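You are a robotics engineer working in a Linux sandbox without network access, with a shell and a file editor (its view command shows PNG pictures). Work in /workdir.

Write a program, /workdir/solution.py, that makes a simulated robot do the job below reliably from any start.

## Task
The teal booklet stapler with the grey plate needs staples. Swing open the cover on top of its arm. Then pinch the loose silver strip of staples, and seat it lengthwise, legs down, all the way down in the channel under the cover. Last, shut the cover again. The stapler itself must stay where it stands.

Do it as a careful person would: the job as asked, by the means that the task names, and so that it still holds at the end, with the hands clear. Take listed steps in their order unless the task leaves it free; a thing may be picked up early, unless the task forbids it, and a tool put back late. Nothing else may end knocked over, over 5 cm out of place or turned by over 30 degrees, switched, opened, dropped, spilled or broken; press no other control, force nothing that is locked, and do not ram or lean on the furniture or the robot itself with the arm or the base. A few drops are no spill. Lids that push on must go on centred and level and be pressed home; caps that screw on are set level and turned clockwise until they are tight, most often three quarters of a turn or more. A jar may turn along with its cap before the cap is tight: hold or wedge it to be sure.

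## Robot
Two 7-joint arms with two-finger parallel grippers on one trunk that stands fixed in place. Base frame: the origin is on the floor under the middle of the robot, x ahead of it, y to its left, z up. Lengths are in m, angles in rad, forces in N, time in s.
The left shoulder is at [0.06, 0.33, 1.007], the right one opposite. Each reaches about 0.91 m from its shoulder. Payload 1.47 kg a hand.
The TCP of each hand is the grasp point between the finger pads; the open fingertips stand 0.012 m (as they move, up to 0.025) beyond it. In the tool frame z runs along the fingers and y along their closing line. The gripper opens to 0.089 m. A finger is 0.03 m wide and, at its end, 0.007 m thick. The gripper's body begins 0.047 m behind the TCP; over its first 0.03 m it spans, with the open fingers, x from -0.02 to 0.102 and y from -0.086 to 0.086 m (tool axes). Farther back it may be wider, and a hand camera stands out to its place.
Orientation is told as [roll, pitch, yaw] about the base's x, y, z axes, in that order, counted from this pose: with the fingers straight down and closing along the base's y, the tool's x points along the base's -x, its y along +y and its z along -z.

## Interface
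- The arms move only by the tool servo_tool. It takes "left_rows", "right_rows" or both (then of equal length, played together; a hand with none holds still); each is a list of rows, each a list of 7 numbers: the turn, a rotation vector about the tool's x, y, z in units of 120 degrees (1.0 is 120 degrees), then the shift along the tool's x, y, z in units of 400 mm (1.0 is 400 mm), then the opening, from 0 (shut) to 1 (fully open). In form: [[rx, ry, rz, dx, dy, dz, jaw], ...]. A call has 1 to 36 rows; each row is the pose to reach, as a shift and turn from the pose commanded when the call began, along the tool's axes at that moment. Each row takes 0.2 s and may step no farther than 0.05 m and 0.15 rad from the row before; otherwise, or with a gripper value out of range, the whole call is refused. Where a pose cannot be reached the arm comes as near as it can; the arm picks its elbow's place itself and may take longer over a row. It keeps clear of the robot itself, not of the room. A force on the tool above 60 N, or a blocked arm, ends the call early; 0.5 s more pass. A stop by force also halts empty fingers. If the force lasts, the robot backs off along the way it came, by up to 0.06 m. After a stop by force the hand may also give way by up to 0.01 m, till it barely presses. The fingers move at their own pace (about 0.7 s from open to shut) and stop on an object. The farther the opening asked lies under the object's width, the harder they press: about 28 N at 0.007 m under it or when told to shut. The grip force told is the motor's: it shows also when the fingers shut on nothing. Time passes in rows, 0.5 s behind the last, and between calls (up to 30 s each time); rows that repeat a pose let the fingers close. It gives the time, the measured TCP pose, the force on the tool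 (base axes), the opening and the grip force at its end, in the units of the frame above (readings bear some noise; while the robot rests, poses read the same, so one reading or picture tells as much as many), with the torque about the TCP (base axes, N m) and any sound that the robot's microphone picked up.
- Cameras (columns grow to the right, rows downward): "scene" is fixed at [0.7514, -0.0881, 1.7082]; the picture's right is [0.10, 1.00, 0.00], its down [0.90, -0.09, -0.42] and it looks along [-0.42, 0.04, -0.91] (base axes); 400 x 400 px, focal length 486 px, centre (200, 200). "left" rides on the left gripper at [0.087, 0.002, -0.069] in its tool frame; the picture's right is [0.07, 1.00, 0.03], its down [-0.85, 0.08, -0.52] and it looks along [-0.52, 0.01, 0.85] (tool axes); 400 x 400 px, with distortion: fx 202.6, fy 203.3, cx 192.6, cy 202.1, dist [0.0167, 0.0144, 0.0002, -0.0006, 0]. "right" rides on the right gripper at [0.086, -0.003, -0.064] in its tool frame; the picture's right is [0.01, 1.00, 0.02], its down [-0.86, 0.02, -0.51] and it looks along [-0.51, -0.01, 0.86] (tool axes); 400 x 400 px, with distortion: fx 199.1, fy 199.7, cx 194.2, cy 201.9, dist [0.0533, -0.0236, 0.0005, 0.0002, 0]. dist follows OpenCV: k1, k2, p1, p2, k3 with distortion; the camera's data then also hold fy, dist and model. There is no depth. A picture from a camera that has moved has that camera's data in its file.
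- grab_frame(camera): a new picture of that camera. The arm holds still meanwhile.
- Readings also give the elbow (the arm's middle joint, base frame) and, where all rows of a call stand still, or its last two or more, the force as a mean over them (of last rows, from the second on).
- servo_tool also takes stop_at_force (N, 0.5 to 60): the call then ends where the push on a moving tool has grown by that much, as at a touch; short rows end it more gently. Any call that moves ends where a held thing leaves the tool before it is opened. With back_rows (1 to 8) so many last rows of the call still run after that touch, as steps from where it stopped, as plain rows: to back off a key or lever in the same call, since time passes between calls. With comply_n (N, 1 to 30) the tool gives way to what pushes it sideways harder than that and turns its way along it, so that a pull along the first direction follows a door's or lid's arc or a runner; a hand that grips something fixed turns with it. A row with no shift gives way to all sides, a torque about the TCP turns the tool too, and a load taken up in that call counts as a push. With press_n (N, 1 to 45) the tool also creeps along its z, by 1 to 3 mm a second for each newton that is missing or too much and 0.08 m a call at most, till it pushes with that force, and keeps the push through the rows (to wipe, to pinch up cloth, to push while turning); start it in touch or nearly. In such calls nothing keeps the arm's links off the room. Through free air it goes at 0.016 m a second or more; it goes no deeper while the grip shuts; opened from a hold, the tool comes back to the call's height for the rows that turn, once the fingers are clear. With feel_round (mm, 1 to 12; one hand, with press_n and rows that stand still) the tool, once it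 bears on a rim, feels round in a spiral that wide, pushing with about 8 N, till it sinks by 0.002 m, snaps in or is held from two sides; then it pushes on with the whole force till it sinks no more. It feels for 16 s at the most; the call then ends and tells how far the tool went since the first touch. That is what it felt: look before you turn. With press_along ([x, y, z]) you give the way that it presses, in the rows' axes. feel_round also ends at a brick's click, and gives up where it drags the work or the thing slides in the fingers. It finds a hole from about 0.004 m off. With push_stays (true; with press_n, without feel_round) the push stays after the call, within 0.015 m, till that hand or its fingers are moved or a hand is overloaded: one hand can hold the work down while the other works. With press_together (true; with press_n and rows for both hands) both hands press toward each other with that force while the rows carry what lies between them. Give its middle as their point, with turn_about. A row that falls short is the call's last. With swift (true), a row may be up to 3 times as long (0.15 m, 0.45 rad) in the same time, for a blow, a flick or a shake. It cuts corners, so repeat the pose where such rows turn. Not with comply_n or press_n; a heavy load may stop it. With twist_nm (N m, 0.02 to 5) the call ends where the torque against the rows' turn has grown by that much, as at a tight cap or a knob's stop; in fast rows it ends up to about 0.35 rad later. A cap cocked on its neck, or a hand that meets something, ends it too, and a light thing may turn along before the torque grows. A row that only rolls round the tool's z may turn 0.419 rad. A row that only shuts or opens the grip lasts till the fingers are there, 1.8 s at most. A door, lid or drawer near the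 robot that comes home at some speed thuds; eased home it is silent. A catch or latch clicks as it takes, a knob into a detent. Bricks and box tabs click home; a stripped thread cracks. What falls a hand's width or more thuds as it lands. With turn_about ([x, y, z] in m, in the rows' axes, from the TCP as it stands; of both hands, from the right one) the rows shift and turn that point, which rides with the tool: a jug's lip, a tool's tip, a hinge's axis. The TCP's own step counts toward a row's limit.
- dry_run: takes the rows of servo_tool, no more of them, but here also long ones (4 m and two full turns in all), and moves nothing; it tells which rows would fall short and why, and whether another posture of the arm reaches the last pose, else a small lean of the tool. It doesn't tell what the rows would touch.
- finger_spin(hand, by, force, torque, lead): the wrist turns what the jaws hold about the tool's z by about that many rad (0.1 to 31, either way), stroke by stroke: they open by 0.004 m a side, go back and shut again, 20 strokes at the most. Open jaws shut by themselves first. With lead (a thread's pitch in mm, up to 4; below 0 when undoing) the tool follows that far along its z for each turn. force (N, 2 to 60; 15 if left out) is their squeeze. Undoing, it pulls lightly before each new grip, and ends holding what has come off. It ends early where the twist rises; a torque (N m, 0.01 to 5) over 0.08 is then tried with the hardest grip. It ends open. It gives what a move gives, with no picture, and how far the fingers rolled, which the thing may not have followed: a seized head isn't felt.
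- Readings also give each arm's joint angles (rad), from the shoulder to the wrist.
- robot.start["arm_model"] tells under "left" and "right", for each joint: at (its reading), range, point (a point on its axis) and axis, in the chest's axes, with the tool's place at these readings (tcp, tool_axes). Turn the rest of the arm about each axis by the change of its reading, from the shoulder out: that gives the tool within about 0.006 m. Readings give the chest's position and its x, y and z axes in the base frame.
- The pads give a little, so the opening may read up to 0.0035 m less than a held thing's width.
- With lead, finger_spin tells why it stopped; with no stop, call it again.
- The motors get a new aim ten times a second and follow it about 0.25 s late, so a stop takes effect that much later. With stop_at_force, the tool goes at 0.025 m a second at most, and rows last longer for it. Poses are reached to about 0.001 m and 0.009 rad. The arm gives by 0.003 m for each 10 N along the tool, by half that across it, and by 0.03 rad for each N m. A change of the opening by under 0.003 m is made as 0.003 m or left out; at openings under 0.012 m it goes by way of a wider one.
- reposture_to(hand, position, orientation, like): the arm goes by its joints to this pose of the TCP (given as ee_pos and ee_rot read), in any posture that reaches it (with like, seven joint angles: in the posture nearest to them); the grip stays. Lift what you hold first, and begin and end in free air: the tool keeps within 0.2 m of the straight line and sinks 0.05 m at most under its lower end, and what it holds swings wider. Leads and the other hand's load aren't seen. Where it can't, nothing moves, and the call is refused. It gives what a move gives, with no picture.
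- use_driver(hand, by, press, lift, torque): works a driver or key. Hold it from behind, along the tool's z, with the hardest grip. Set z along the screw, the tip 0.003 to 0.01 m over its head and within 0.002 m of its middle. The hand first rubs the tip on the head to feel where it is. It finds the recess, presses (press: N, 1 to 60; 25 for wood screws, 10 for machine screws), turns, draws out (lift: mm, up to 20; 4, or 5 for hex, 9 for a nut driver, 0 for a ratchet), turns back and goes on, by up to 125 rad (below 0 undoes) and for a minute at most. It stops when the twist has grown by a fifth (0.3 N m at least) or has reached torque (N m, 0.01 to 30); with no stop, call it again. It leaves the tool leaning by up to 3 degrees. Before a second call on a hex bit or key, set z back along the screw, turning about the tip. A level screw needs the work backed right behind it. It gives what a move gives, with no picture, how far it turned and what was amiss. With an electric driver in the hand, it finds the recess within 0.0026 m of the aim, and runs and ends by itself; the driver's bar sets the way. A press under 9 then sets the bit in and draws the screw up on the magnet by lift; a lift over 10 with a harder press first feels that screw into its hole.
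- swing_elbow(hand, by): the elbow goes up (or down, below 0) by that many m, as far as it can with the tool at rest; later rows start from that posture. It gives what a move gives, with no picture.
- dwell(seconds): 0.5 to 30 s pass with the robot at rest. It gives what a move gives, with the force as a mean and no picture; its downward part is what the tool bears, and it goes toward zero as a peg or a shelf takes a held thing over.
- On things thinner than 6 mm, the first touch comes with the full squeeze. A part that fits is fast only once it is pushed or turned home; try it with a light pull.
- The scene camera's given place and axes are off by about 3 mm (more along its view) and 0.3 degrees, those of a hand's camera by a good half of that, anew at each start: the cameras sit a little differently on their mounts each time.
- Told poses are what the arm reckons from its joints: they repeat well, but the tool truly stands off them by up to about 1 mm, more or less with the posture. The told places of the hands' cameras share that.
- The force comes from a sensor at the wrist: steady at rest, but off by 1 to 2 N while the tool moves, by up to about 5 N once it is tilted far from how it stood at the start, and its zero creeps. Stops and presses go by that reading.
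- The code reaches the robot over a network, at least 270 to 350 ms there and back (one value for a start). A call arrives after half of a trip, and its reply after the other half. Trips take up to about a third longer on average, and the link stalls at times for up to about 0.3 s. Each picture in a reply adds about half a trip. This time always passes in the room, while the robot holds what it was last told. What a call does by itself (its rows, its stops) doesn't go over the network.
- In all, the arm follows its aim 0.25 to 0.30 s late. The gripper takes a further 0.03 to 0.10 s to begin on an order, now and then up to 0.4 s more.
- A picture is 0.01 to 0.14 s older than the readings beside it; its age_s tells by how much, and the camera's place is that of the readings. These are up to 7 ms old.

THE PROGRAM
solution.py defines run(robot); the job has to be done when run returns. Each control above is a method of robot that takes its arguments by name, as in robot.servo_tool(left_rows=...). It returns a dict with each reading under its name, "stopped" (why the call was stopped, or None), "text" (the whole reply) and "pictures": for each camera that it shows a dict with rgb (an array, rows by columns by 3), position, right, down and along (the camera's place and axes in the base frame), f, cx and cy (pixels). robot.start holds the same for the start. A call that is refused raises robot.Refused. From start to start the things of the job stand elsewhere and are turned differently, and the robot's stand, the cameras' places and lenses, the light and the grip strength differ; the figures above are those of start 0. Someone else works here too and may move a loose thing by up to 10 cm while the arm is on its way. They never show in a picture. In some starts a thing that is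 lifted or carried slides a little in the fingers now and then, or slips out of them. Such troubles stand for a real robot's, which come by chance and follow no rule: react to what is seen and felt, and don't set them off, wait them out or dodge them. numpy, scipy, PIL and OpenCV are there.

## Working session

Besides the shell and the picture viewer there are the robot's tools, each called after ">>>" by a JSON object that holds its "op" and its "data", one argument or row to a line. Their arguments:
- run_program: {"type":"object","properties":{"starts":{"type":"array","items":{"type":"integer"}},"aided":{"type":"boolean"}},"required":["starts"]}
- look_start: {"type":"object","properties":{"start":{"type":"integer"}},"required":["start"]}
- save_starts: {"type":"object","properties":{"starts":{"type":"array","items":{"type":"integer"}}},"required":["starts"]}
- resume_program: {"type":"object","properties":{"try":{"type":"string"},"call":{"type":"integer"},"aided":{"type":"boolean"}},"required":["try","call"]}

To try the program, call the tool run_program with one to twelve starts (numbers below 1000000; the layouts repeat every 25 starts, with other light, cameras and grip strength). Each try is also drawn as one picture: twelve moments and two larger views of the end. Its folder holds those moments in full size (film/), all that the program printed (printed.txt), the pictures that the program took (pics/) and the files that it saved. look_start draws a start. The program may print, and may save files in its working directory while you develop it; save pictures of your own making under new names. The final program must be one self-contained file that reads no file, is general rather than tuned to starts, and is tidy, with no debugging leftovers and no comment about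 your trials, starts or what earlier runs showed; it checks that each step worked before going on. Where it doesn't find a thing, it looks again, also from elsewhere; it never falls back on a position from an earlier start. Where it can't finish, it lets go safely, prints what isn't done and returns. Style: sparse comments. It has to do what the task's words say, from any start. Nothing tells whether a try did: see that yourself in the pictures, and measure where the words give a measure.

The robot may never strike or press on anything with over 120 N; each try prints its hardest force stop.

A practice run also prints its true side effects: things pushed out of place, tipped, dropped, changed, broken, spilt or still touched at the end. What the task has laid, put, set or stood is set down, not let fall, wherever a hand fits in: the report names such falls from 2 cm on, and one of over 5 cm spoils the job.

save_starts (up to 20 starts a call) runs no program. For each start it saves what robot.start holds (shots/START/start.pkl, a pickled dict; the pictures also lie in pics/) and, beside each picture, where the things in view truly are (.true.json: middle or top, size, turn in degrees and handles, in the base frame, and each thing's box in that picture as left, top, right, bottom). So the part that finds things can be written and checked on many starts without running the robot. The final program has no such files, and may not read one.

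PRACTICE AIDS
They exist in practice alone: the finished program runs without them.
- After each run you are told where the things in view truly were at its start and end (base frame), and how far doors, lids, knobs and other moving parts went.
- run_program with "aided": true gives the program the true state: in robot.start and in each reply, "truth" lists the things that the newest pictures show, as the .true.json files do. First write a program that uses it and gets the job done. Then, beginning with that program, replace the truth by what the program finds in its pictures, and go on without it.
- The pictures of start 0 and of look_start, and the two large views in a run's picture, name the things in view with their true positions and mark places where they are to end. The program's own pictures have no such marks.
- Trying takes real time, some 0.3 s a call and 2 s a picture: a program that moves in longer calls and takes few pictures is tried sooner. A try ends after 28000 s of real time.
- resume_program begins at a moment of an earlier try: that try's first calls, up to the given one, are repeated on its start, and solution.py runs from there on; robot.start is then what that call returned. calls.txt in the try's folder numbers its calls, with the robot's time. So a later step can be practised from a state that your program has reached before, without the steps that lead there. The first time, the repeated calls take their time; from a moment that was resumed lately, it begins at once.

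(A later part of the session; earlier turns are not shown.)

```bash
cd /workdir; cat src/a_geom.py src/d_strip.py
```

```text
"""Load the teal booklet stapler: open its cover, seat the strip of staples, shut the cover."""
import collections
import contextlib
import copy
import itertools

import cv2
import numpy as np
from scipy import ndimage, optimize, spatial
from scipy.spatial.transform import Rotation

X, Y, Z = np.eye(3)
DEG = np.pi / 180


# ---------------------------------------------------------------- geometry and pictures

def turn(axis, angle):
    return Rotation.from_rotvec(np.multiply(axis, angle)).as_matrix()


def wrap(angle, period=2 * np.pi):
    return (angle + period / 2) % period - period / 2


def unit(v):
    return v / np.maximum(np.linalg.norm(v, axis=-1, keepdims=True), 1e-12)


def corners(low, high):
    return np.array(list(itertools.product(*zip(low, high))), float)


def tip_length(opening):
    """How far the fingertips stand beyond the TCP."""
    return np.interp(opening, [0.025, 0.045, 0.06, 0.072, 0.089], [0.0255, 0.0242, 0.0216, 0.0186, 0.0125])


def sample(image, uv):
    """Bilinear lookup, zero outside the picture."""
    flat = uv.reshape(-1, 2).astype(np.float32)
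    count = len(flat)
    padded = np.pad(flat, ((0, 1024 - count % 1024), (0, 0))).reshape(-1, 1024, 2)
    values = cv2.remap(image, padded, None, cv2.INTER_LINEAR)
    return values.reshape(-1, *image.shape[2:])[:count].reshape(*uv.shape[:-1], *image.shape[2:])


def chroma(rgb):
    logs = np.log(rgb + 6.0)
    return logs - logs.mean(-1, keepdims=True)


class View:
    """A picture of a hand's camera, with the fingers masked out."""

    def __init__(self, picture, hand):
        self.hand = hand.name
        self.rgb = np.asarray(picture["rgb"], np.float32)
        self.tcp, self.tool, self.opening = hand.pos, hand.rot, hand.opening
        self.origin = np.array(picture["position"], float) + hand.rot @ hand.mount_error
        u, _, v = np.linalg.svd([picture["right"], picture["down"], picture["along"]])
        self.axes = u @ v
        self.focal = np.array([picture["f"], picture.get("fy", picture["f"])])
        self.centre = np.array([picture["cx"], picture["cy"]])
        self.dist = picture.get("dist", np.zeros(5))
        self.clear = self._clear_of_hand()

    def _clear_of_hand(self):
        hidden = np.ones(self.rgb.shape[:2], np.uint8)
        hidden[1:-1, 1:-1] = 0
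        gap, tip = self.opening / 2, tip_length(self.opening)
        pad = corners((-0.015, gap, tip - 0.04), (0.015, gap + 0.007, tip))
        knuckle = corners((-0.011, gap + 0.003, tip - 0.055), (0.011, gap + 0.015, tip - 0.014))
        link = np.vstack([corners((-0.018, gap, tip - 0.06), (0.018, gap + 0.021, tip - 0.044)),
                          corners((-0.018, 0.012, -0.085), (0.018, 0.06, -0.06))])
        body = corners((0.02, 0.0, -0.07), (0.038, 0.06, -0.052))
        for part, side in itertools.product((pad, knuckle, link, body), (1, -1)):
            uv = self.project(self.tcp + (part * [1, side, 1]) @ self.tool.T, limit=np.inf)
            cv2.fillConvexPoly(hidden, cv2.convexHull(np.round(uv).astype(np.int32)), 1)
        return 1.0 - cv2.dilate(hidden, np.ones((9, 9))).astype(np.float32)

    def project(self, points, limit=2.4):
        local = (points - self.origin) @ self.axes.T
        xy = local[..., :2] / np.maximum(local[..., 2:], 1e-3)
        x, y = xy[..., 0], xy[..., 1]
        outside = x * x + y * y > limit
        r2 = np.minimum(x * x + y * y, 2.4)
        k1, k2, p1, p2, k3 = self.dist
        gain = 1 + r2 * (k1 + r2 * (k2 + r2 * k3))
        bent = np.stack([x * gain + 2 * p1 * x * y + p2 * (r2 + 2 * x * x),
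                         y * gain + 2 * p2 * x * y + p1 * (r2 + 2 * y * y)], -1)
        return np.where(outside[..., None], -999.0, bent * self.focal + self.centre)

    def colours(self, points):
        """The colours at these points, and which of the points are in sight."""
        uv = self.project(points)
        return sample(self.rgb, uv), sample(self.clear, uv) > 0.99


class Grid:
    """A level raster in the base frame."""

    def __init__(self, low, high, step):
        self.low, self.step = np.array(low, float), step
        self.xy = np.stack(np.meshgrid(*(np.arange(a, b, step) for a, b in zip(low, high)), indexing="ij"), -1)

    def at(self, z):
        return np.dstack([self.xy, np.full(self.xy.shape[:2], z)])

    def lookup(self, raster, points):
        return sample(raster.astype(np.float32), ((points[..., :2] - self.low) / self.step)[..., ::-1])


def masked_median(values, seen):
    """Median over the first axis, counting only what is seen."""
    ordered = np.sort(np.where(seen, values, np.inf), axis=0)
    count = np.broadcast_to(seen, values.shape).sum(0)
    middle = np.stack([np.maximum(count - 1, 0) // 2, count // 2])
    return np.where(count > 0, np.take_along_axis(ordered, middle, 0).mean(0), 0.0)


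def patch_kernel(patches, yaw, step):
    """A filter that averages over weighted rectangles (x0, x1, y0, y1, weight) turned by yaw."""
    reach = max(np.hypot(max(-p[0], p[1]), max(-p[2], p[3])) for p in patches)
    ticks = np.arange(-int(reach / step) - 1, int(reach / step) + 2) * step
    x, y = np.moveaxis(np.stack(np.meshgrid(ticks, ticks, indexing="ij"), -1) @ turn(Z, yaw)[:2, :2], -1, 0)
    kernel = np.zeros(x.shape, np.float32)
    for x0, x1, y0, y1, weight in patches:
        inside = np.clip(np.minimum.reduce([x - x0, x1 - x, y - y0, y1 - y]) / step + 0.5, 0, 1)
        kernel += weight * inside / inside.sum()
    return kernel


# ---------------------------------------------------------------- the strip of staples

LENGTH, WIDTH, HEIGHT = 0.052, 0.013, 0.006
LEGS_DOWN, ON_SIDE, LEGS_UP = "legs down", "on its side", "legs up"
Strip = collections.namedtuple("Strip", "score foot yaw lie", defaults=[0.0, LEGS_DOWN])


def footprint(strip):
    spots = np.array(list(itertools.product(np.linspace(-0.027, 0.027, 19), (-0.007, 0.007))))
    return strip.foot[:2] + spots @ turn(Z, strip.yaw)[:2, :2].T


def best_places(rate, grid, z, count):
    """The places and headings that a function of the heading rates best."""
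    yaws = np.arange(0, 180, 4) * DEG
    best, heading = np.full(grid.xy.shape[:2], -1.0), np.zeros(grid.xy.shape[:2])
    for yaw in yaws:
        score = rate(yaw)
        heading[score > best] = yaw
        best = np.maximum(best, score)
    found = []
    for _ in range(count):
        cell = np.unravel_index(np.argmax(best), best.shape)
        found.append(Strip(best[cell], np.array([*grid.xy[cell], z]), heading[cell]))
        best[np.linalg.norm(grid.xy - grid.xy[cell], axis=-1) < 0.05] = -1
    return found


def patch_means(image, patches, yaw, step):
    image = image.astype(np.float32)
    return np.array([cv2.filter2D(image, -1, patch_kernel([(*patch, 1)], yaw, step)) for patch in patches])


def strips_from_afar(views, table, stapler, count=4):
    """Small grey bars on bare wood, the likeliest first."""
    grid = Grid((0.33, -0.55), (0.88, 0.6), 0.002)
    rgb, seen = top_views(views, grid.at(table.z + HEIGHT))
    grey, off = (masked_median(np.array(a), seen) for a in zip(*map(table.greyness, views, rgb)))
    silver = np.clip(np.minimum(grey, 2.6 - grey) - 2 * np.maximum(off - 0.45, 0), -0.2, 1)
    silver[np.any(over_stapler(stapler, grid.xy, 0.003), 0)] = -1
    strange = np.minimum(np.maximum(grey, off - 0.3), 1.5)
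    a, b = LENGTH / 2, WIDTH / 2
    inner = [(0.002 - a, 0, -0.0045, 0.0045), (0, a - 0.002, -0.0045, 0.0045)]
    outer = [(-a, a, b + 0.002, b + 0.008), (-a, a, -b - 0.008, -b - 0.002),
             (a + 0.002, a + 0.01, -b, b), (-a - 0.01, -a - 0.002, -b, b)]

    def rate(yaw):
        around = patch_means(strange, outer, yaw, grid.step)
        return patch_means(silver, inner, yaw, grid.step).min(0) - 0.5 * around.max(0) - 0.5 * around.mean(0)

    return best_places(rate, grid, table.z, count)


def strip_outline(view, table, stapler, grid, z, size, allowed):
    """The plain patch that is edged all round like the top of the strip, lying at level z."""
    rgb, seen = view.colours(grid.at(z + size[1]))
    looks = np.log(rgb + 12) + 2 * chroma(rgb)
    slopes = np.stack([ndimage.gaussian_filter(looks, (0.9, 0.9, 0), order) for order in ((1, 0, 0), (0, 1, 0))], -1)
    hidden = np.isin(first_hit(stapler, view.origin, grid.at(z + size[1])), [ARM, COVER])
    seen = ndimage.binary_erosion(seen & ~hidden, iterations=3)
    busy = np.where(seen, np.tanh(np.linalg.norm(slopes, axis=(-1, -2)) / 0.1), 0.7)
    grey, off = table.greyness(view, rgb)
    a, b, rim = LENGTH / 2, size[0] / 2, 0.0008
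    core = [(0.004 - a, a - 0.004, -max(b - 0.0035, rim), max(b - 0.0035, rim))]
    sides = [(x0, x1, y - rim, y + rim) for y in (-b, b) for x0, x1 in ((0.001 - a, 0), (0, a - 0.001))]
    ends = [(x - rim, x + rim, 0.001 - b, b - 0.001) for x in (-a, a)]
    beside = [(-a, a, y - 0.002, y + 0.002) for y in (-b - 0.005, b + 0.005)]
    by_the_guide = (grid.xy - stapler[:2]) @ turn(Z, stapler[3])[:2, 0] < 0.13

    def rate(yaw):
        along, across = np.moveaxis(np.linalg.norm(slopes @ turn(Z, yaw)[:2, :2], axis=-2), -1, 0)
        edges = np.concatenate([patch_means(np.where(seen, np.tanh((p - q) / 0.05), 0.3), patches, yaw, grid.step)
                                for p, q, patches in ((across, along, sides), (along, across, ends))])
        score = 0.5 * edges.min(0) + 0.5 * edges.mean(0) - 0.5 * patch_means(busy, core, yaw, grid.step)[0]
        score -= patch_means(np.clip(np.maximum(off - 0.7, grey - 2.2), 0, 0.5), core, yaw, grid.step)[0]
        if z == table.z:
            inside, *around = patch_means(grey, core + beside, yaw, grid.step)
            score -= np.clip(0.35 - inside + np.min(around, 0), 0, 0.3)
        else:
            # On the plate the strip's edges are faint, and those of the guide pass for them.
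            score = 2.5 * score - 0.25 - 0.7 * by_the_guide * (abs(np.cos(yaw - stapler[3])) < 0.3)
        return np.where(allowed, score, -1)

    return best_places(rate, grid, z, 1)[0]


def top_colours(view, strip, height, spots):
    """The colours at spots (along, across) of the strip's top."""
    rgb, seen = view.colours(strip.foot + height * Z + spots @ turn(Z, strip.yaw)[:, :2].T)
    return np.log(rgb + 12) + 2 * chroma(rgb), seen


def sharpen(view, strip, size):
    """Shift and turn the outline until the steps of colour across it are greatest."""
    a, b = LENGTH / 2, size[0] / 2
    edges = [((x - 0.005, y), (x + 0.005, y), (0, 1)) for x in (-0.018, -0.006, 0.006, 0.018) for y in (-b, b)]
    edges += [((x, 0.001 - b), (x, b - 0.001), (1, 0)) for x in (-a, a)]
    spots = np.array([[np.linspace(start, end, 12) + np.multiply(across, gap) for start, end, across in edges]
                      for gap in (-0.0006, 0.0006)])

    def moved(change):
        return strip._replace(foot=strip.foot + [change[0], change[1], 0], yaw=strip.yaw + change[2] / a)

    def blur(change):
        looks, seen = top_colours(view, moved(change), size[1], spots)
        steps = ((looks[0] - looks[1]) * seen.all(0)[..., None]).mean(1)
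        return -np.sqrt(np.linalg.norm(steps, axis=-1) + 0.02).sum()

    simplex = np.vstack([np.zeros(3), 0.0005 * np.eye(3)])
    return moved(optimize.fmin(blur, simplex[0], initial_simplex=simplex, xtol=2e-5, ftol=1e-3, disp=False))


def groove(view, strip, side):
    """How plainly a dark line runs just inside one side of the strip, as it does when the legs point up."""
    edge, span = np.abs(side) @ [[LENGTH / 2, 0.004], [WIDTH / 2, 0.018]]
    inward, along = np.linspace(edge - 0.007, edge, 29), np.linspace(-span, span, 15)
    spots = inward[:, None, None] * side + along[:, None] * side[::-1]
    profile = top_colours(view, strip, HEIGHT, spots)[0].mean((1, 2))
    return np.max(np.minimum(np.maximum.accumulate(profile), np.maximum.accumulate(profile[::-1])[::-1]) - profile)


def strip_from_near(view, table, stapler, centre, radius):
    """The best match within a radius: flat or on its side, on the table or on the plate."""
    grid = Grid(centre[:2] - radius - 0.035, centre[:2] + radius + 0.035, 0.001)
    plate, base = over_stapler(stapler, grid.xy)
    near = (np.linalg.norm(grid.xy - centre[:2], axis=-1) < radius) & ~base
    floors = [(table.z, near & ~plate), (table.z + PLATE_TOP - FOOT, near & over_stapler(stapler, grid.xy, -0.003)[0])]
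    sizes = {LEGS_DOWN: (WIDTH, HEIGHT), ON_SIDE: (HEIGHT, WIDTH)}
    found = [strip_outline(view, table, stapler, grid, z, size, allowed)._replace(lie=lie)
             for z, allowed in floors if allowed.any() for lie, size in sizes.items()]
    strip = max(found + [Strip(-1.0, centre)], key=lambda strip: strip.score)
    return sharpen(view, strip, sizes[strip.lie])
```

```bash
cd /workdir; sed -n 305,360p src/f_job.py; cat src/b_stapler.py
```

```text
            ease, skew = self.hook_ease(worker)
            return ease * self.best_hold(worker, self.hook_pose(worker, skew))[0]

        def swing_ease(worker):
            reaches = worker.spare_reach(*self.pinch_pose(0)) > 0.015
            trust = 0.2 ** self.failures(worker, *self.pinch_pose(self.stapler[4], back=0.05))
            return self.best_hold(worker, self.pinch_pose(0))[0] * reaches * trust * (1 - 0.2 * worker.side)

        if self.catch_is_stiff and self.stapler[4] < 2 * DEG and any(map(pry_ease, self.hands)):
            self.pry_catch(max(self.hands, key=pry_ease))
        if self.stapler[4] < 88 * DEG:
            self.swing_up(max(self.hands, key=swing_ease))
        if self.stapler[4] < 88 * DEG:
            raise Setback("the cover did not stay open")

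    # Getting hold of the strip

    def grasps(self, strip):
        """Ways to pinch the strip by its ends."""
        if np.ptp(floor_level(self.stapler, strip.foot[:2] + np.outer((-0.035, 0.035), turn(Z, strip.yaw)[:2, 0]))):
            return []
        found, leans = [], LEANS[-1:] if strip.lie == LEGS_UP else LEANS
        for heading, lean in itertools.product(strip.yaw + np.array([90, -90]) * DEG, leans):
            behind, over = np.abs(bite(lean)) if ROLL[strip.lie] else bite(lean)
            for grasp in self.stances(strip.foot + turn(Z, heading) @ (-behind, 0, over), [heading], [lean], ASTRIDE):
                if ROLL[strip.lie]:
                    bonus = 2.0 * (self.rolled_from is not None and np.cos(heading - self.rolled_from) > 0)
                else:
                    ease = self.channel_ease(grasp.hand, lean)
                    bonus = 1.5 * (ease > 0) + ease - 0.3 * abs(lean - 43 * DEG)
                found.append(grasp._replace(merit=grasp.merit + bonus))
        return best_first(found)

    def handiness(self, strip):
        return max((grasp.merit for grasp in self.grasps(strip)), default=-1.0)

    def look_for_strip(self, lead, height, radius):
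        point = lead.foot + height * Z
        stances = [grasp._replace(pos=grasp.pos + height * Z) for grasp in self.grasps(lead) if height < 0.1]
        stances += self.stances(point, ALL_ROUND, [0, 0.3], FULLY_OPEN)
        for stance in stances:
            if self.room(stance.hand, stance.pos, stance.rot, FULLY_OPEN) > 0.005:
                view = self.hover(stance, 0.0, FULLY_OPEN).look()
                strip = strip_from_near(view, self.table, self.stapler, lead.foot, radius)
                if strip.score < 0.55:
                    self.shun(stance)
                return strip
        return lead._replace(score=0.0)

    def sight_strip(self):
        """Look from near at each place where the strip may lie, and round it."""
        while self.leads:
            lead = self.leads[0]
            strip = self.look_for_strip(lead, 0.06, 0.03) if lead.score > 0 else lead
            if strip.score < 0.55:
                strip = self.look_for_strip(lead, 0.19, 0.13)


# ---------------------------------------------------------------- the stapler

# Its frame has the origin on the cover's hinge and x toward the plate. The arm slopes up from there.
SLOPE = 11 * DEG
FOOT, PLATE_TOP, RIM, FLOOR = -0.048, -0.0375, -0.0072, -0.017
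PLATE = (0.0875, 0.2475, -0.08, 0.08)
# Parts: what carries it, colour, low corner, high corner, radius of its edges.
PARTS = [
    ("base", "grey", (0.0875, -0.08, -0.0418), (0.2475, 0.08, PLATE_TOP), 0.001),
    ("base", "teal", (0.1106, -0.08, PLATE_TOP), (0.115, 0.08, -0.0313), 0.001),
    ("base", "teal", (-0.0125, -0.0222, -0.046), (0.0875, 0.0222, -0.038), 0.002),
    ("base", "teal", (-0.0097, 0.0176, -0.045), (0.0314, 0.0218, 0.0135), 0.001),
    ("base", "teal", (-0.0097, -0.0218, -0.045), (0.0314, -0.0176, 0.0135), 0.001),
    ("arm", "steel", (0.0, -0.012, -0.02), (0.145, 0.012, RIM), 0.001),
    ("cover", "teal", (0.0, -0.0155, -0.004), (0.155, 0.0155, 0.0065), 0.004),
]
ARM, COVER = 5, 6
# For each colour: the backgrounds that it stands out from, and the mix of red, green and blue that shows it.
CONTRASTS = {"teal": (["room", "grey"], [-1, 0.7, 0.3]), "grey": (["room"], [0, 0.1, 0.3]), "steel": ([], None)}


def part_axes(pose):
    """A pose is the hinge's x, y, z, the heading and the cover's angle."""
    base = turn(Z, pose[3])
    return {"base": base, "arm": base @ turn(Y, -SLOPE), "cover": base @ turn(Y, -SLOPE - pose[4])}


def over_stapler(pose, xy, margin=0.0):
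    """Which points lie over the plate, and which over the base or the arm."""
    x, y = np.moveaxis((xy - pose[:2]) @ turn(Z, pose[3])[:2, :2], -1, 0)
    plate = (x > PLATE[0] - margin) & (x < PLATE[1] + margin) & (abs(y) < PLATE[3] + margin)
    return plate, (x > -0.013 - margin) & (x < 0.155 + margin) & (abs(y) < 0.022 + margin)


def floor_level(pose, xy):
    """How high over the table the plate, its guide or the base stands at these points."""
    local = (xy - pose[:2]) @ turn(Z, pose[3])[:2, :2]
    return np.max([np.all((local > low[:2]) & (local < high[:2]), -1) * (high[2] - FOOT)
                   for carrier, _, low, high, _ in PARTS if carrier == "base"], 0)


def stapler_distance(pose, points):
    local = {carrier: (points - pose[:3]) @ axes for carrier, axes in part_axes(pose).items()}
    return np.min([np.linalg.norm(local[carrier] - np.clip(local[carrier], low, high), axis=-1)
                   for carrier, _, low, high, _ in PARTS], 0)


def first_hit(pose, eye, points):
    """The index of the part that each ray meets first, or -1."""
    axes, depths = part_axes(pose), []
    for carrier, _, low, high, _ in PARTS:
        start, ray = (eye - pose[:3]) @ axes[carrier], unit(points - eye) @ axes[carrier] + 1e-12
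        a, b = (low - start) / ray, (high - start) / ray
        enter, leave = np.minimum(a, b).max(-1), np.maximum(a, b).min(-1)
        depths.append(np.where((enter < leave) & (enter > 0), enter, np.inf))
    return np.where(np.isfinite(np.min(depths, 0)), np.argmin(depths, 0), -1)


def outline(pose, eye, index):
    """Points on a part's outline, with the edge's direction and its outward normal, in the carrier's axes."""
    carrier, _, low, high, radius = PARTS[index]
    low, high = np.add(low, radius), np.subtract(high, radius)
    eye = (eye - pose[:3]) @ part_axes(pose)[carrier]
    rows = [np.zeros((0, 3, 3))]
    for k, a, b in itertools.product(range(3), (-1, 1), (-1, 1)):
        i, j = (k + 1) % 3, (k + 2) % 3
        ticks = np.arange(low[k] + 0.004, high[k] - 0.003, 0.003)
        points = np.zeros((len(ticks), 3))
        points[:, k], points[:, i], points[:, j] = ticks, (high if a > 0 else low)[i], (high if b > 0 else low)[j]
        if len(ticks):
            normal = unit(np.cross(np.eye(3)[k], points[0] - eye))
            normal *= np.sign(a * normal[i] + b * normal[j])
            if a * normal[i] > 0 and b * normal[j] > 0:
                rows.append(np.stack(np.broadcast_arrays(points + radius * normal, np.eye(3)[k], normal), 1))
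    return np.concatenate(rows)


def find_edges(view, points, along, outward, weights, reach):
    """Look across each edge for the steepest fall of a colour mix: pixel found, normal, strength."""
    uv = view.project(points)
    tangent = unit(view.project(points + 1e-4 * along) - uv)
    normal = tangent[:, ::-1] * [1, -1]
    normal *= np.sign(np.sum(normal * (view.project(points + 1e-4 * outward) - uv), 1))[:, None]
    offsets = np.arange(-reach - 2, reach + 2.1, 0.5)
    line = uv[:, None] + offsets[:, None] * normal[:, None]
    rgb = np.mean([sample(view.rgb, line + s * tangent[:, None]) for s in (-1.2, 0, 1.2)], 0)
    fall = -ndimage.gaussian_filter1d(rgb @ weights, 1.5, axis=1, order=1, mode="nearest") * 2
    best = np.argmax((fall * (1 - 0.5 * (offsets / reach) ** 2))[:, 4:-4], 1) + 4
    before, peak, after = (fall[np.arange(len(uv)), best + s] for s in (-1, 0, 1))
    shift = offsets[best] + 0.25 * (after - before) / np.maximum(2 * peak - before - after, 1e-6)
    good = (sample(view.clear, line).min(1) > 0.99) & (peak >= before) & (peak >= after)
    return uv + np.clip(shift, -reach, reach)[:, None] * normal, normal, np.where(good, peak, 0.0)


def match_outline(view, pose, reach):
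    """Pair the visible outline of each part with edges in the picture."""
    axes, matches = part_axes(pose), []
    colours = np.array([part[1] for part in PARTS] + ["room"])
    for index, (carrier, colour, _, _, radius) in enumerate(PARTS):
        local = outline(pose, view.origin, index)
        points, along, outward = np.moveaxis(local @ axes[carrier].T, 1, 0)
        points = points + pose[:3]
        pixel = np.linalg.norm(points - view.origin, axis=1, keepdims=True) / view.focal[0]
        backgrounds, weights = CONTRASTS[colour]
        keep = (first_hit(pose, view.origin, points - 0.0012 * outward) == index) & view.colours(points)[1]
        for gap in (0.3, 1.5, 3.0):
            beyond = points + (0.42 * radius + gap * pixel) * outward
            keep &= np.isin(colours[first_hit(pose, view.origin, beyond)], backgrounds)
        if keep.any():
            found = find_edges(view, points[keep], along[keep], outward[keep], weights, reach)
            matches.append((view, index, local[keep, 0], *found))
    return matches


def edge_errors(pose, matches):
    axes = part_axes(pose)
    return np.concatenate([np.sum((view.project(pose[:3] + local @ axes[PARTS[index][0]].T) - uv) * normal, 1)
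                           for view, index, local, uv, normal, _ in matches])


def fit_stapler(views, guess, slack, reaches=(7, 5, 3, 2.5)):
    """Fit the model's outline to the pictures. Returns the pose and the share of the outline that agrees."""
    pose, agreement = np.array(guess, float), 0.0
    for reach in reaches:
        matches = [match for view in views for match in match_outline(view, pose, reach)]
        if not matches:
            return pose, 0.0
        trust = np.clip(np.concatenate([match[-1] for match in matches]) / 6 - 0.3, 0, 1)
        for width in np.array([1.0, 0.5, 0.3, 0.2, 0.2]) * reach:
            errors = edge_errors(pose, matches)
            slopes = np.stack([edge_errors(pose + step, matches) - errors for step in 1e-5 * np.eye(5)], 1) / 1e-5
            weighted = slopes.T * (trust * (abs(errors) < 50) / (1 + (errors / width) ** 2) ** 2) / 10
            prior = np.diag(1 / np.square(slack))
            pose -= np.linalg.solve(weighted @ slopes + prior, weighted @ errors + prior @ (pose - guess))
        agreement = np.mean((trust > 0) & (abs(edge_errors(pose, matches)) < 1.5))
    return pose, agreement


def tealness(rgb):
    red, green, blue = np.moveaxis(chroma(rgb), -1, 0)
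    return np.clip(np.minimum.reduce([green - red, blue - red + 0.1, green - blue + 0.3]) / 0.15, 0, 1)


def cover_angle(views, pose):
    """The angle at which the cover lies over the most teal."""
    spots = np.array(list(itertools.product(np.linspace(0.05, 0.152, 18), (-0.012, 0, 0.012), (-0.004, 0.004))))
    angles, scores = np.arange(0, 102) * DEG, []
    for angle in angles:
        points = pose[:3] + spots @ part_axes([*pose[:4], angle])["cover"].T
        values = np.concatenate([tealness(rgb[seen]) for rgb, seen in (view.colours(points) for view in views)])
        scores.append((values.sum() + 10) / (len(values) + 20))
    return angles[np.argmax(ndimage.gaussian_filter1d(scores, 1.0, mode="nearest"))]


def mount_offset(views):
    """How far the camera sits from its told place (tool axes), judged by where it sees its own finger pads."""
    view = copy.copy(views[0])
    view.rgb, view.clear = np.mean([v.rgb for v in views], 0), np.ones_like(view.clear)
    gap, tip = view.opening / 2, tip_length(view.opening)
    edges = [((-0.01, gap, tip - 0.0015), (0.01, gap, tip - 0.0015), (0, -1, 1)),
             ((-0.0145, gap, tip - 0.022), (-0.0145, gap, tip - 0.005), (-1, -1, 0)),
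             ((0.015, gap + 0.0075, tip - 0.009), (0.015, gap + 0.0075, tip - 0.003), (1, 1, 0)),
             ((0.0145, gap + 0.0035, tip - 0.001), (0.0145, gap + 0.0055, tip - 0.001), (1, 0, 1))]
    local = np.array([np.array([point, unit(np.subtract(end, start)), outward]) * [1, side, 1]
                      for start, end, outward in edges for side in (1, -1) for point in np.linspace(start, end, 8)])
    points, along, outward = np.moveaxis(local @ view.tool.T, 1, 0)
    uv, normal, strength = find_edges(view, view.tcp + points, along, outward, [-0.3, -0.4, -0.3], 8)

    def errors(offset):
        miss = np.sum((view.project(view.tcp + points - view.tool @ offset) - uv) * normal, 1)
        return np.r_[miss * np.clip(strength / 8, 0, 1), offset / 0.002]

    return optimize.least_squares(errors, np.zeros(3), loss="soft_l1", x_scale=0.001).x
```

```bash
cd /workdir; cat src/e_hand.py; cat dev/x25.py dev/rec.py; ls runs | tail -8; ls runs/114_*
```

```text
# ---------------------------------------------------------------- the hands

FULLY_OPEN, TIP, MOST_LAG = 0.0889, 0.0257, 0.033
HOME_JOINTS = np.radians([-48, -42, 15, 121, 19, 88, -35])
# The wrist and the forearm as balls: outward along the wrist's axis, toward the elbow, and radius.
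ARM_BALLS = np.array([(-0.025, 0, 0.047), (0.055, 0, 0.047), (0.055, 0.065, 0.04), (0, 0.14, 0.05), (0, 0.22, 0.05)])


class Setback(Exception):
    """A step did not go as planned."""


def facing(heading, lean=0.0, roll=0.0):
    """Tool axes with the camera toward the heading, and the fingers leaning that way from straight down."""
    return turn(Z, heading) @ turn(Y, -lean) @ turn(X, roll + np.pi)


def pad_corner(width):
    """The lowest point of a leaning hand: midway between the corners of its pads."""
    return np.array([-0.015, 0.0, tip_length(width)])


def hand_balls(width):
    """The hand as balls: x, y, z in the tool's axes, and radius."""
    gap, tip = width / 2, tip_length(width)
    half = [(x, gap + 0.0035, tip - z, 0.0035) for x in (-0.012, 0, 0.012) for z in (0.003, 0.014, 0.026)]
    half += [(-0.012, gap / 3, tip - 0.003, 0.0035), (0, gap + 0.006, tip - 0.025, 0.011),
             (0, gap + 0.009, tip - 0.05, 0.018), (0, gap + 0.025, tip - 0.07, 0.02), (0, 0.02, -0.085, 0.04),
             (0, 0.04, -0.157, 0.03)]
    body = [(0.08, 0, -0.068, 0.027), (-0.05, 0, -0.11, 0.02),
            (0, 0, -0.13, 0.045), (0, 0, -0.18, 0.05), (0, 0, -0.24, 0.05)]
    return np.vstack([half, np.multiply(half, [1, -1, 1, 1]), body])


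class Hand:
    def __init__(self, robot, name):
        self.robot, self.name, self.mate = robot, name, None
        self.side = 1 if name == "left" else -1
        self.shoulder = np.array([0.06, 0.33 * self.side, 1.007])
        self.home = np.array([0.36, 0.42 * self.side, 1.17]), facing(0, 15 * DEG)
        self.mount_error, self.tare, self.clicked = np.zeros(3), np.zeros(3), False
        self.read(robot.start)
        self.aim, self.aim_rot, self.width = self.pos, self.rot, FULLY_OPEN

    def read(self, reply):
        self.pos = np.array(reply[self.name + "_ee_pos"], float)
        self.rot = Rotation.from_euler("xyz", reply[self.name + "_ee_rot"]).as_matrix() @ facing(np.pi)
        self.force = np.array(reply[self.name + "_wrist_force"], float)
        self.opening, self.joints = reply[self.name + "_opening"], np.array(reply[self.name + "_joint angles"])

    def heed(self, reply):
        """Take in the readings after a move. A stop leaves both hands aiming where they are."""
        self.clicked |= "click" in reply["text"]
        for hand in (self, self.mate):
            hand.read(reply)
            if reply["stopped"]:
                hand.aim, hand.aim_rot = hand.pos, hand.rot
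        if reply["stopped"]:
            raise Setback(reply["stopped"])

    def look(self):
        return View(self.robot.grab_frame(camera=self.name)["pictures"][self.name], self)

    def corner(self):
        return self.pos + self.rot @ pad_corner(self.opening)

    # The arm's shape

    def bearing(self, pos):
        return np.arctan2(pos[1] - self.shoulder[1], pos[0] - self.shoulder[0])

    def _way_to_shoulder(self, pos, rot):
        x, y, _ = (self.shoulder - pos) @ rot
        return np.arctan2(y, x)

    def slew(self):
        """How far the wrist stands round the tool from the shoulder's side."""
        return wrap(np.pi + self.side * self.joints[6] - self._way_to_shoulder(self.pos, self.rot))

    def wrist(self, pos, rot, slew=0.0):
        """The wrist's place, the tool's axes turned with x toward it, and the way on to the raised elbow."""
        axes = rot @ turn(Z, self._way_to_shoulder(pos, rot) + slew)
        place = pos + axes @ (0.076, 0, -0.247)
        span = self.shoulder - place
        rise = np.sqrt(max(0.33 ** 2 - span @ span / 4, 0))
        return place, axes, unit(span / 2 + rise * unit(Z - span * span[2] / (span @ span)))

    def wrist_bend(self, pos, rot):
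        """Below zero the wrist would have to flip over."""
        _, axes, onward = self.wrist(pos, rot)
        return np.arctan2(onward @ axes[:, 0], -onward @ axes[:, 2])

    def spare_reach(self, pos, rot):
        return 0.649 - np.linalg.norm(self.wrist(pos, rot)[0] - self.shoulder)

    def within_reach(self, pos, rot):
        """The place, drawn toward the shoulder as far as needed."""
        inward = -turn(Z, self.bearing(pos))[:, 0]
        places = (pos + gap * inward for gap in np.arange(0, 0.4, 0.002))
        return next((place for place in places if self.spare_reach(place, rot) > 0.004), pos)

    def balls(self, pos, rot, width, slews):
        """Centres and radii of balls that cover the hand and the forearm."""
        local = hand_balls(width)
        centres = [pos + local[:, :3] @ rot.T]
        for place, axes, onward in (self.wrist(pos, rot, slew) for slew in slews):
            centres.append(place + ARM_BALLS[:, :2] @ [self.side * axes[:, 1], onward])
        return np.vstack(centres), np.r_[local[:, 3], np.tile(ARM_BALLS[:, 2], len(slews))]

    # Moving

    def _angles(self, pos, rot):
        heading, pitch, roll = Rotation.from_matrix(rot @ turn(X, np.pi)).as_euler("ZYX")
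        middle = self.bearing(pos) - 0.2 * self.side
        return middle + wrap(heading - middle), -pitch, roll

    def path(self, stops, step=0.04, rows=1):
        """Poses on straight lines through the stops, turning the way that the wrist allows."""
        poses = [(self.aim, self.aim_rot)]
        for stop in stops:
            a, b = (np.r_[pose[0], self._angles(*pose)] for pose in (poses[-1], stop))
            heading, lean, roll = abs(b - a)[3:]
            count = int(max(np.linalg.norm((b - a)[:3]) / step, np.hypot(heading + roll, lean) / 0.13)) + 1
            poses += [(p[:3], facing(*p[3:])) for p in np.linspace(a, b, max(count, rows) + 1)[1:]]
        return poses[1:]

    def rows(self, poses):
        return [np.r_[Rotation.from_matrix(self.aim_rot.T @ rot).as_rotvec() / (120 * DEG),
                      (pos - self.aim) @ self.aim_rot / 0.4, self.width / FULLY_OPEN].tolist() for pos, rot in poses]

    def can_follow(self, poses):
        return "fall short" not in self.robot.dry_run(**{self.name + "_rows": self.rows(poses)})["text"]

    def follow(self, poses):
        servo({self: poses})

    def move(self, pos, rot=None, step=0.04):
        self.follow(self.path([(pos, self.aim_rot if rot is None else rot)], step))

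    def shift(self, by, step=0.04):
        """A move in free air, kept within reach."""
        self.move(self.within_reach(self.aim + by, self.aim_rot), step=step)

    def settle(self, pos, rot):
        """Move, then take out what the arm is off by."""
        self.move(pos, rot, step=0.01)
        for gain in (1.0, 0.6):
            if np.linalg.norm((pos - self.pos)[:2]) > 0.0006:
                self.move(self.aim + gain * (pos - self.pos))

    def raise_elbow(self):
        if abs(np.prod(np.sin(self.joints[1:3]))) > 0.4:
            with contextlib.suppress(self.robot.Refused):
                self.heed(self.robot.swing_elbow(hand=self.name, by=0.3))

    def unwind(self):
        """Go home from high up by the joints. A flipped wrist is first stretched out, so that it can turn back."""
        if abs(self.joints[4]) > 90 * DEG:
            with contextlib.suppress(Setback):
                self.move(np.array([0.5, 0.46 * self.side, 1.3]), facing(0, 80 * DEG))
        self.reposture(*self.home, HOME_JOINTS)

    def turn_shoulder_over(self):
        """Take the same shape of the arm with the first and third joints half a turn away from their ends."""
        shoulder = wrap(self.joints[:3] * [1, -1, 1] + [np.pi, 0, np.pi])
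        with contextlib.suppress(self.robot.Refused):
            self.reposture(self.aim, self.aim_rot, np.r_[shoulder, self.joints[3:]])

    def reposture(self, pos, rot, joints):
        angles = Rotation.from_matrix(rot @ facing(np.pi).T).as_euler("xyz")
        self.heed(self.robot.reposture_to(hand=self.name, position=pos.tolist(), orientation=angles.tolist(),
                                          like=joints.tolist()))
        self.aim, self.aim_rot = self.pos, self.rot

    # Gripping and feeling

    def grip(self, width):
        self.width = width
        self.follow([(self.aim, self.aim_rot)])

    def touch(self, shift, force=2.0, step=0.001):
        """Advance until something is felt; tells whether it was."""
        start, rot, way = self.aim, self.aim_rot, unit(shift)
        try:
            servo({self: self.path([(start + shift, rot)], step)}, stop_at_force=force)
        except Setback as reason:
            if "force" not in str(reason):
                raise
            self.aim, self.aim_rot = start + way * ((self.pos - start) @ way), rot
            return True
        return False

    def push(self, force, briefly=False):
        """Tension the arm so that the tool pushes with about this force. It bears a great lag only briefly."""
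        axes = turn(Z, self.bearing(self.pos))
        give = axes @ np.array([[0.6, 0, 0.34], [0, 0.5, 0], [0.34, 0, 0.83]]) @ axes.T / 1000
        lag = self.aim - self.pos + give @ (force + self.force - self.tare)
        lasting = unit(lag) * min(np.linalg.norm(lag), MOST_LAG)
        lags = 6 * briefly * [lag] + 4 * [lasting]
        self.follow(self.path([(self.pos + by, self.aim_rot) for by in lags], step=0.003))

    def bear_down(self, force):
        """Build up a downward push in steps, so that the fingertips do not skid."""
        for _ in range(4):
            felt = self.force[2] - self.tare[2]
            if felt < force - 4 and np.linalg.norm(self.aim - self.pos) < MOST_LAG - 0.002:
                self.push(-min(force, 1.5 * max(felt, 0) + 7) * Z)

    def relax(self):
        if np.linalg.norm(self.aim - self.pos) > 0.003:
            self.move(self.pos, step=0.005)


def servo(paths, **options):
    """Play one path for each hand given."""
    leader = next(iter(paths))
    for first in range(0, len(paths[leader]), 36):
        parts = {hand: poses[first:first + 36] for hand, poses in paths.items()}
        rows = {hand.name + "_rows": hand.rows(part) for hand, part in parts.items()}
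        reply = leader.robot.servo_tool(**rows, **options)
        leader.heed(reply)
        short = "out of reach" in reply["text"]
        for hand, part in parts.items():
            hand.aim, hand.aim_rot = (hand.pos, hand.rot) if short else part[-1]
        if short:
            raise Setback("a pose was out of reach")


def move_both(goals):
    rows = max(len(hand.path([goal])) for hand, goal in goals.items())
    servo({hand: hand.path([goal], rows=rows) for hand, goal in goals.items()})
# emulated slip right over the channel
_lay = Job.lay_in
_done = []
def lay_in(self, g):
    h = g.hand
    if not _done:
        _done.append(1)
        rng = np.random.default_rng(int(abs(self.stapler[0]) * 1e7))
        z, a, x = rng.uniform(0.018, 0.045), rng.uniform(-0.003, 0.006), rng.uniform(0.07, 0.1)
        self.travel(h, *self.channel_pose(h, g.lean, z, x=x, aside=a * h.side))
        h.grip(ASTRIDE); h.grip(LENGTH - 0.005); print('drop at %.0f %.0f %.0f' % (1000 * x, 1000 * a, 1000 * z))
    _lay(self, g)
Job.lay_in = lay_in


# ================= dev only
import pickle, sys, time, traceback
np.set_printoptions(suppress=True, precision=4, linewidth=200)
_T = {}
_log = None
def L(*a): print(*a, file=_log); _log.flush()
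def _true_pose():
    T = _T
    if 'stapler cover' not in T: return None
    c = T['stapler cover']; piv = np.array(c['pivot']); a = np.radians(c['now'])
    if 'yaw0' not in T:
        pts = [np.array(T[k][f]).reshape(-1)[:2] - piv[:2] for k, f in (('stapler arm', 'handles'), ('booklet stapler', 'centre'), ('stapler magazine', 'top')) if k in T]
        if a < 0.6: pts.append(np.array(c['handles'][0][:2]) - piv[:2])
        if not pts: return None
        d = sum(p * np.linalg.norm(p) for p in pts)
    return np.array([*piv, np.arctan2(d[1], d[0]), a])
class Rec:
    def __init__(s, robot): s.r = robot; s.start = robot.start; s.Refused = robot.Refused; s.n = 0; s.t = 0
    def __getattr__(s, k):
        def call(**kw):
            r = getattr(s.r, k)(**kw); s.n += 1
            new = {t['name']: t for t in r.get('truth', [])}; _T.update(new)
            who = '/'.join(f.name for f in traceback.extract_stack() if f.name in Job.__dict__ or f.name in ('touch', 'push', 'grip', 'settle', 'relax', 'unwind'))
            s.t = r.get('time', s.t); line = '%d t%.1f %s' % (s.n, s.t, who)
            for h in ('left', 'right'):
                if h + '_rows' in kw and k == 'servo_tool':
                    line += ' %s%d p%s f%s op%.4f' % (h[0], len(kw[h + '_rows']), np.round(np.array(r[h + '_ee_pos']) * 1000, 1), np.array(r[h + '_wrist_force']), r[h + '_opening'])
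                    line += ' q' + ','.join('%.0f' % a for a in np.degrees(r[h + '_joint angles']))
            if k != 'servo_tool': line += ' ' + k
            if 'hand' in kw: line += ' q' + ','.join('%.0f' % a for a in np.degrees(r[kw['hand'] + '_joint angles']))
            tp = _true_pose()
            if tp is not None:
                if 'stapler cover' in new: line += ' cov%.0f' % _T['stapler cover']['now']
                if 'stapler arm' in new and _T['stapler arm']['now']: line += ' arm%.0f' % _T['stapler arm']['now']
                if 'strip of staples' in new:
                    t = _T['strip of staples']; q = (t['centre'] - tp[:3]) @ part_axes(tp)['arm'] * 1000
                    line += ' strip%s yaw%.0f tilt%.0f' % (('@%s' % np.int32(np.round(q))) if abs(q[1]) < 20 and q[0] < 170 else np.int32(np.array(t['centre']) * 1000), t['yaw'], t['tilt'])
            line += ''.join(' ## ' + l[:200] for l in r['text'].split('\n') if (k == 'servo_tool' or 'short' in l) and not l.startswith(('time', 'left_', 'right_', 'chest', 'left joints', 'right joints')))
            L(line); s.last = r
            return r
        return call
_look = Hand.look
def look(self):
    v = _look(self)
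    pickle.dump(dict(r=self.robot.last, p=self.pos, R=self.rot, op=self.opening, mount=self.mount_error), open('v%03d.pkl' % self.robot.n, 'wb'))
    return v
Hand.look = look
_fit = fit_stapler
def fit_stapler(views, guess, *a, **k):
    p, ag = _fit(views, guess, *a, **k); tp = _true_pose(); K = [1e3, 1e3, 1e3, 57.3, 57.3]
    L('   fit', np.round(p * K, 1), 'd', np.round((p - guess) * K, 1), 'ag %.2f' % ag, '' if tp is None else 'err %s' % np.round((p - tp) * K, 1))
    return p, ag
_near = strip_from_near
def strip_from_near(*a):
    s = _near(*a); L('   near r%.2f' % a[4], '%.2f' % s.score, np.round(s.foot * 1000, 1), round(s.yaw / DEG), *s[3:]); return s
_afar = strips_from_afar
def strips_from_afar(*a):
    S = _afar(*a); L('   afar', [('%.2f' % s.score, np.round(s.foot * 1000).tolist(), round(s.yaw / DEG)) for s in S])
    pickle.dump(dict(table={k: v for k, v in a[1].__dict__.items() if k != 'grid'}, stapler=a[2]), open('table.pkl', 'wb')); return S
_run = run
def run(robot):
    global _log
    _log = open('log.txt', 'w')
    _run(Rec(robot))
_hollow = groove
def groove(*a):
    h = _hollow(*a); L('   groove %.3f' % h, a[2]); return h
_lift = Job.lift_strip
def lift_strip(self, g):
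    L('   grasp', g.hand.name, 'merit %.2f' % g.merit, 'heading', round(wrap(g.heading) / DEG), 'lean', round(g.lean / DEG), 'chan %.2f' % self.channel_ease(g.hand, g.lean)); _lift(self, g)
Job.lift_strip = lift_strip
_of = Job.over_floor
def over_floor(self, h):
    z = _of(self, h); L('   over_floor %.1f' % (1000 * z)); return z
Job.over_floor = over_floor
_feel = Job.feel_cover
def feel_cover(self, h):
    z = _feel(self, h); L('   proud %.1f' % (1000 * z)); return z
Job.feel_cover = feel_cover
_travel = Job.travel
def _tr(self, h, p, r):
    _travel(self, h, p, r)
    L('   arrived', h.name, 'slew %.0f' % (h.slew() / DEG), 'room %.0f' % (1000 * self.room(h, h.pos, h.rot, h.width, [h.slew()])), 'off', np.round(1000 * (h.pos - h.aim), 1))
Job.travel = _tr
_print = print
def print(*a, **k):
    _print(*a, **k)
    if not k: _print('   PRINT', *a, file=_log)
113_start512
113_start513
113_start518
113_start521
114_start20
114_start409
114_start6
114_start8
runs/114_start20:
calls.txt
film
film.png
log.txt
pics
printed.txt
solution.py
table.pkl
v003.pkl
v004.pkl
v006.pkl
v007.pkl
v009.pkl
v010.pkl
v012.pkl
v013.pkl
v015.pkl
v016.pkl
v018.pkl
v019.pkl
v021.pkl
v022.pkl
v024.pkl
v025.pkl
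v027.pkl
v028.pkl
v038.pkl
v052.pkl
v062.pkl
v074.pkl
v081.pkl
v084.pkl
v098.pkl
v101.pkl

runs/114_start409:
calls.txt
film
film.png
log.txt
pics
printed.txt
solution.py
table.pkl
v003.pkl
v004.pkl
v006.pkl
v007.pkl
v009.pkl
v010.pkl
v012.pkl
v013.pkl
v015.pkl
v016.pkl
v018.pkl
v019.pkl
v021.pkl
v022.pkl
v024.pkl
v025.pkl
v027.pkl
v028.pkl
v037.pkl
v050.pkl
v063.pkl
v077.pkl
v084.pkl
v087.pkl
v104.pkl
v107.pkl

runs/114_start6:
calls.txt
film
film.png
log.txt
pics
printed.txt
solution.py
table.pkl
v003.pkl
v004.pkl
v006.pkl
v007.pkl
v009.pkl
v010.pkl
v012.pkl
v013.pkl
v015.pkl
v016.pkl
v018.pkl
v019.pkl
v021.pkl
v022.pkl
v024.pkl
v025.pkl
v027.pkl
v028.pkl
v038.pkl
v053.pkl
v064.pkl
v076.pkl
v090.pkl
v093.pkl
v114.pkl
v122.pkl

runs/114_start8:
calls.txt
film
film.png
log.txt
pics
printed.txt
solution.py
table.pkl
v003.pkl
v004.pkl
v006.pkl
v007.pkl
v009.pkl
v010.pkl
v012.pkl
v013.pkl
v015.pkl
v016.pkl
v018.pkl
v019.pkl
v021.pkl
v022.pkl
v024.pkl
v025.pkl
v027.pkl
v028.pkl
v037.pkl
v052.pkl
v062.pkl
v075.pkl
v082.pkl
v098.pkl
v101.pkl
v104.pkl
v121.pkl
v124.pkl
```

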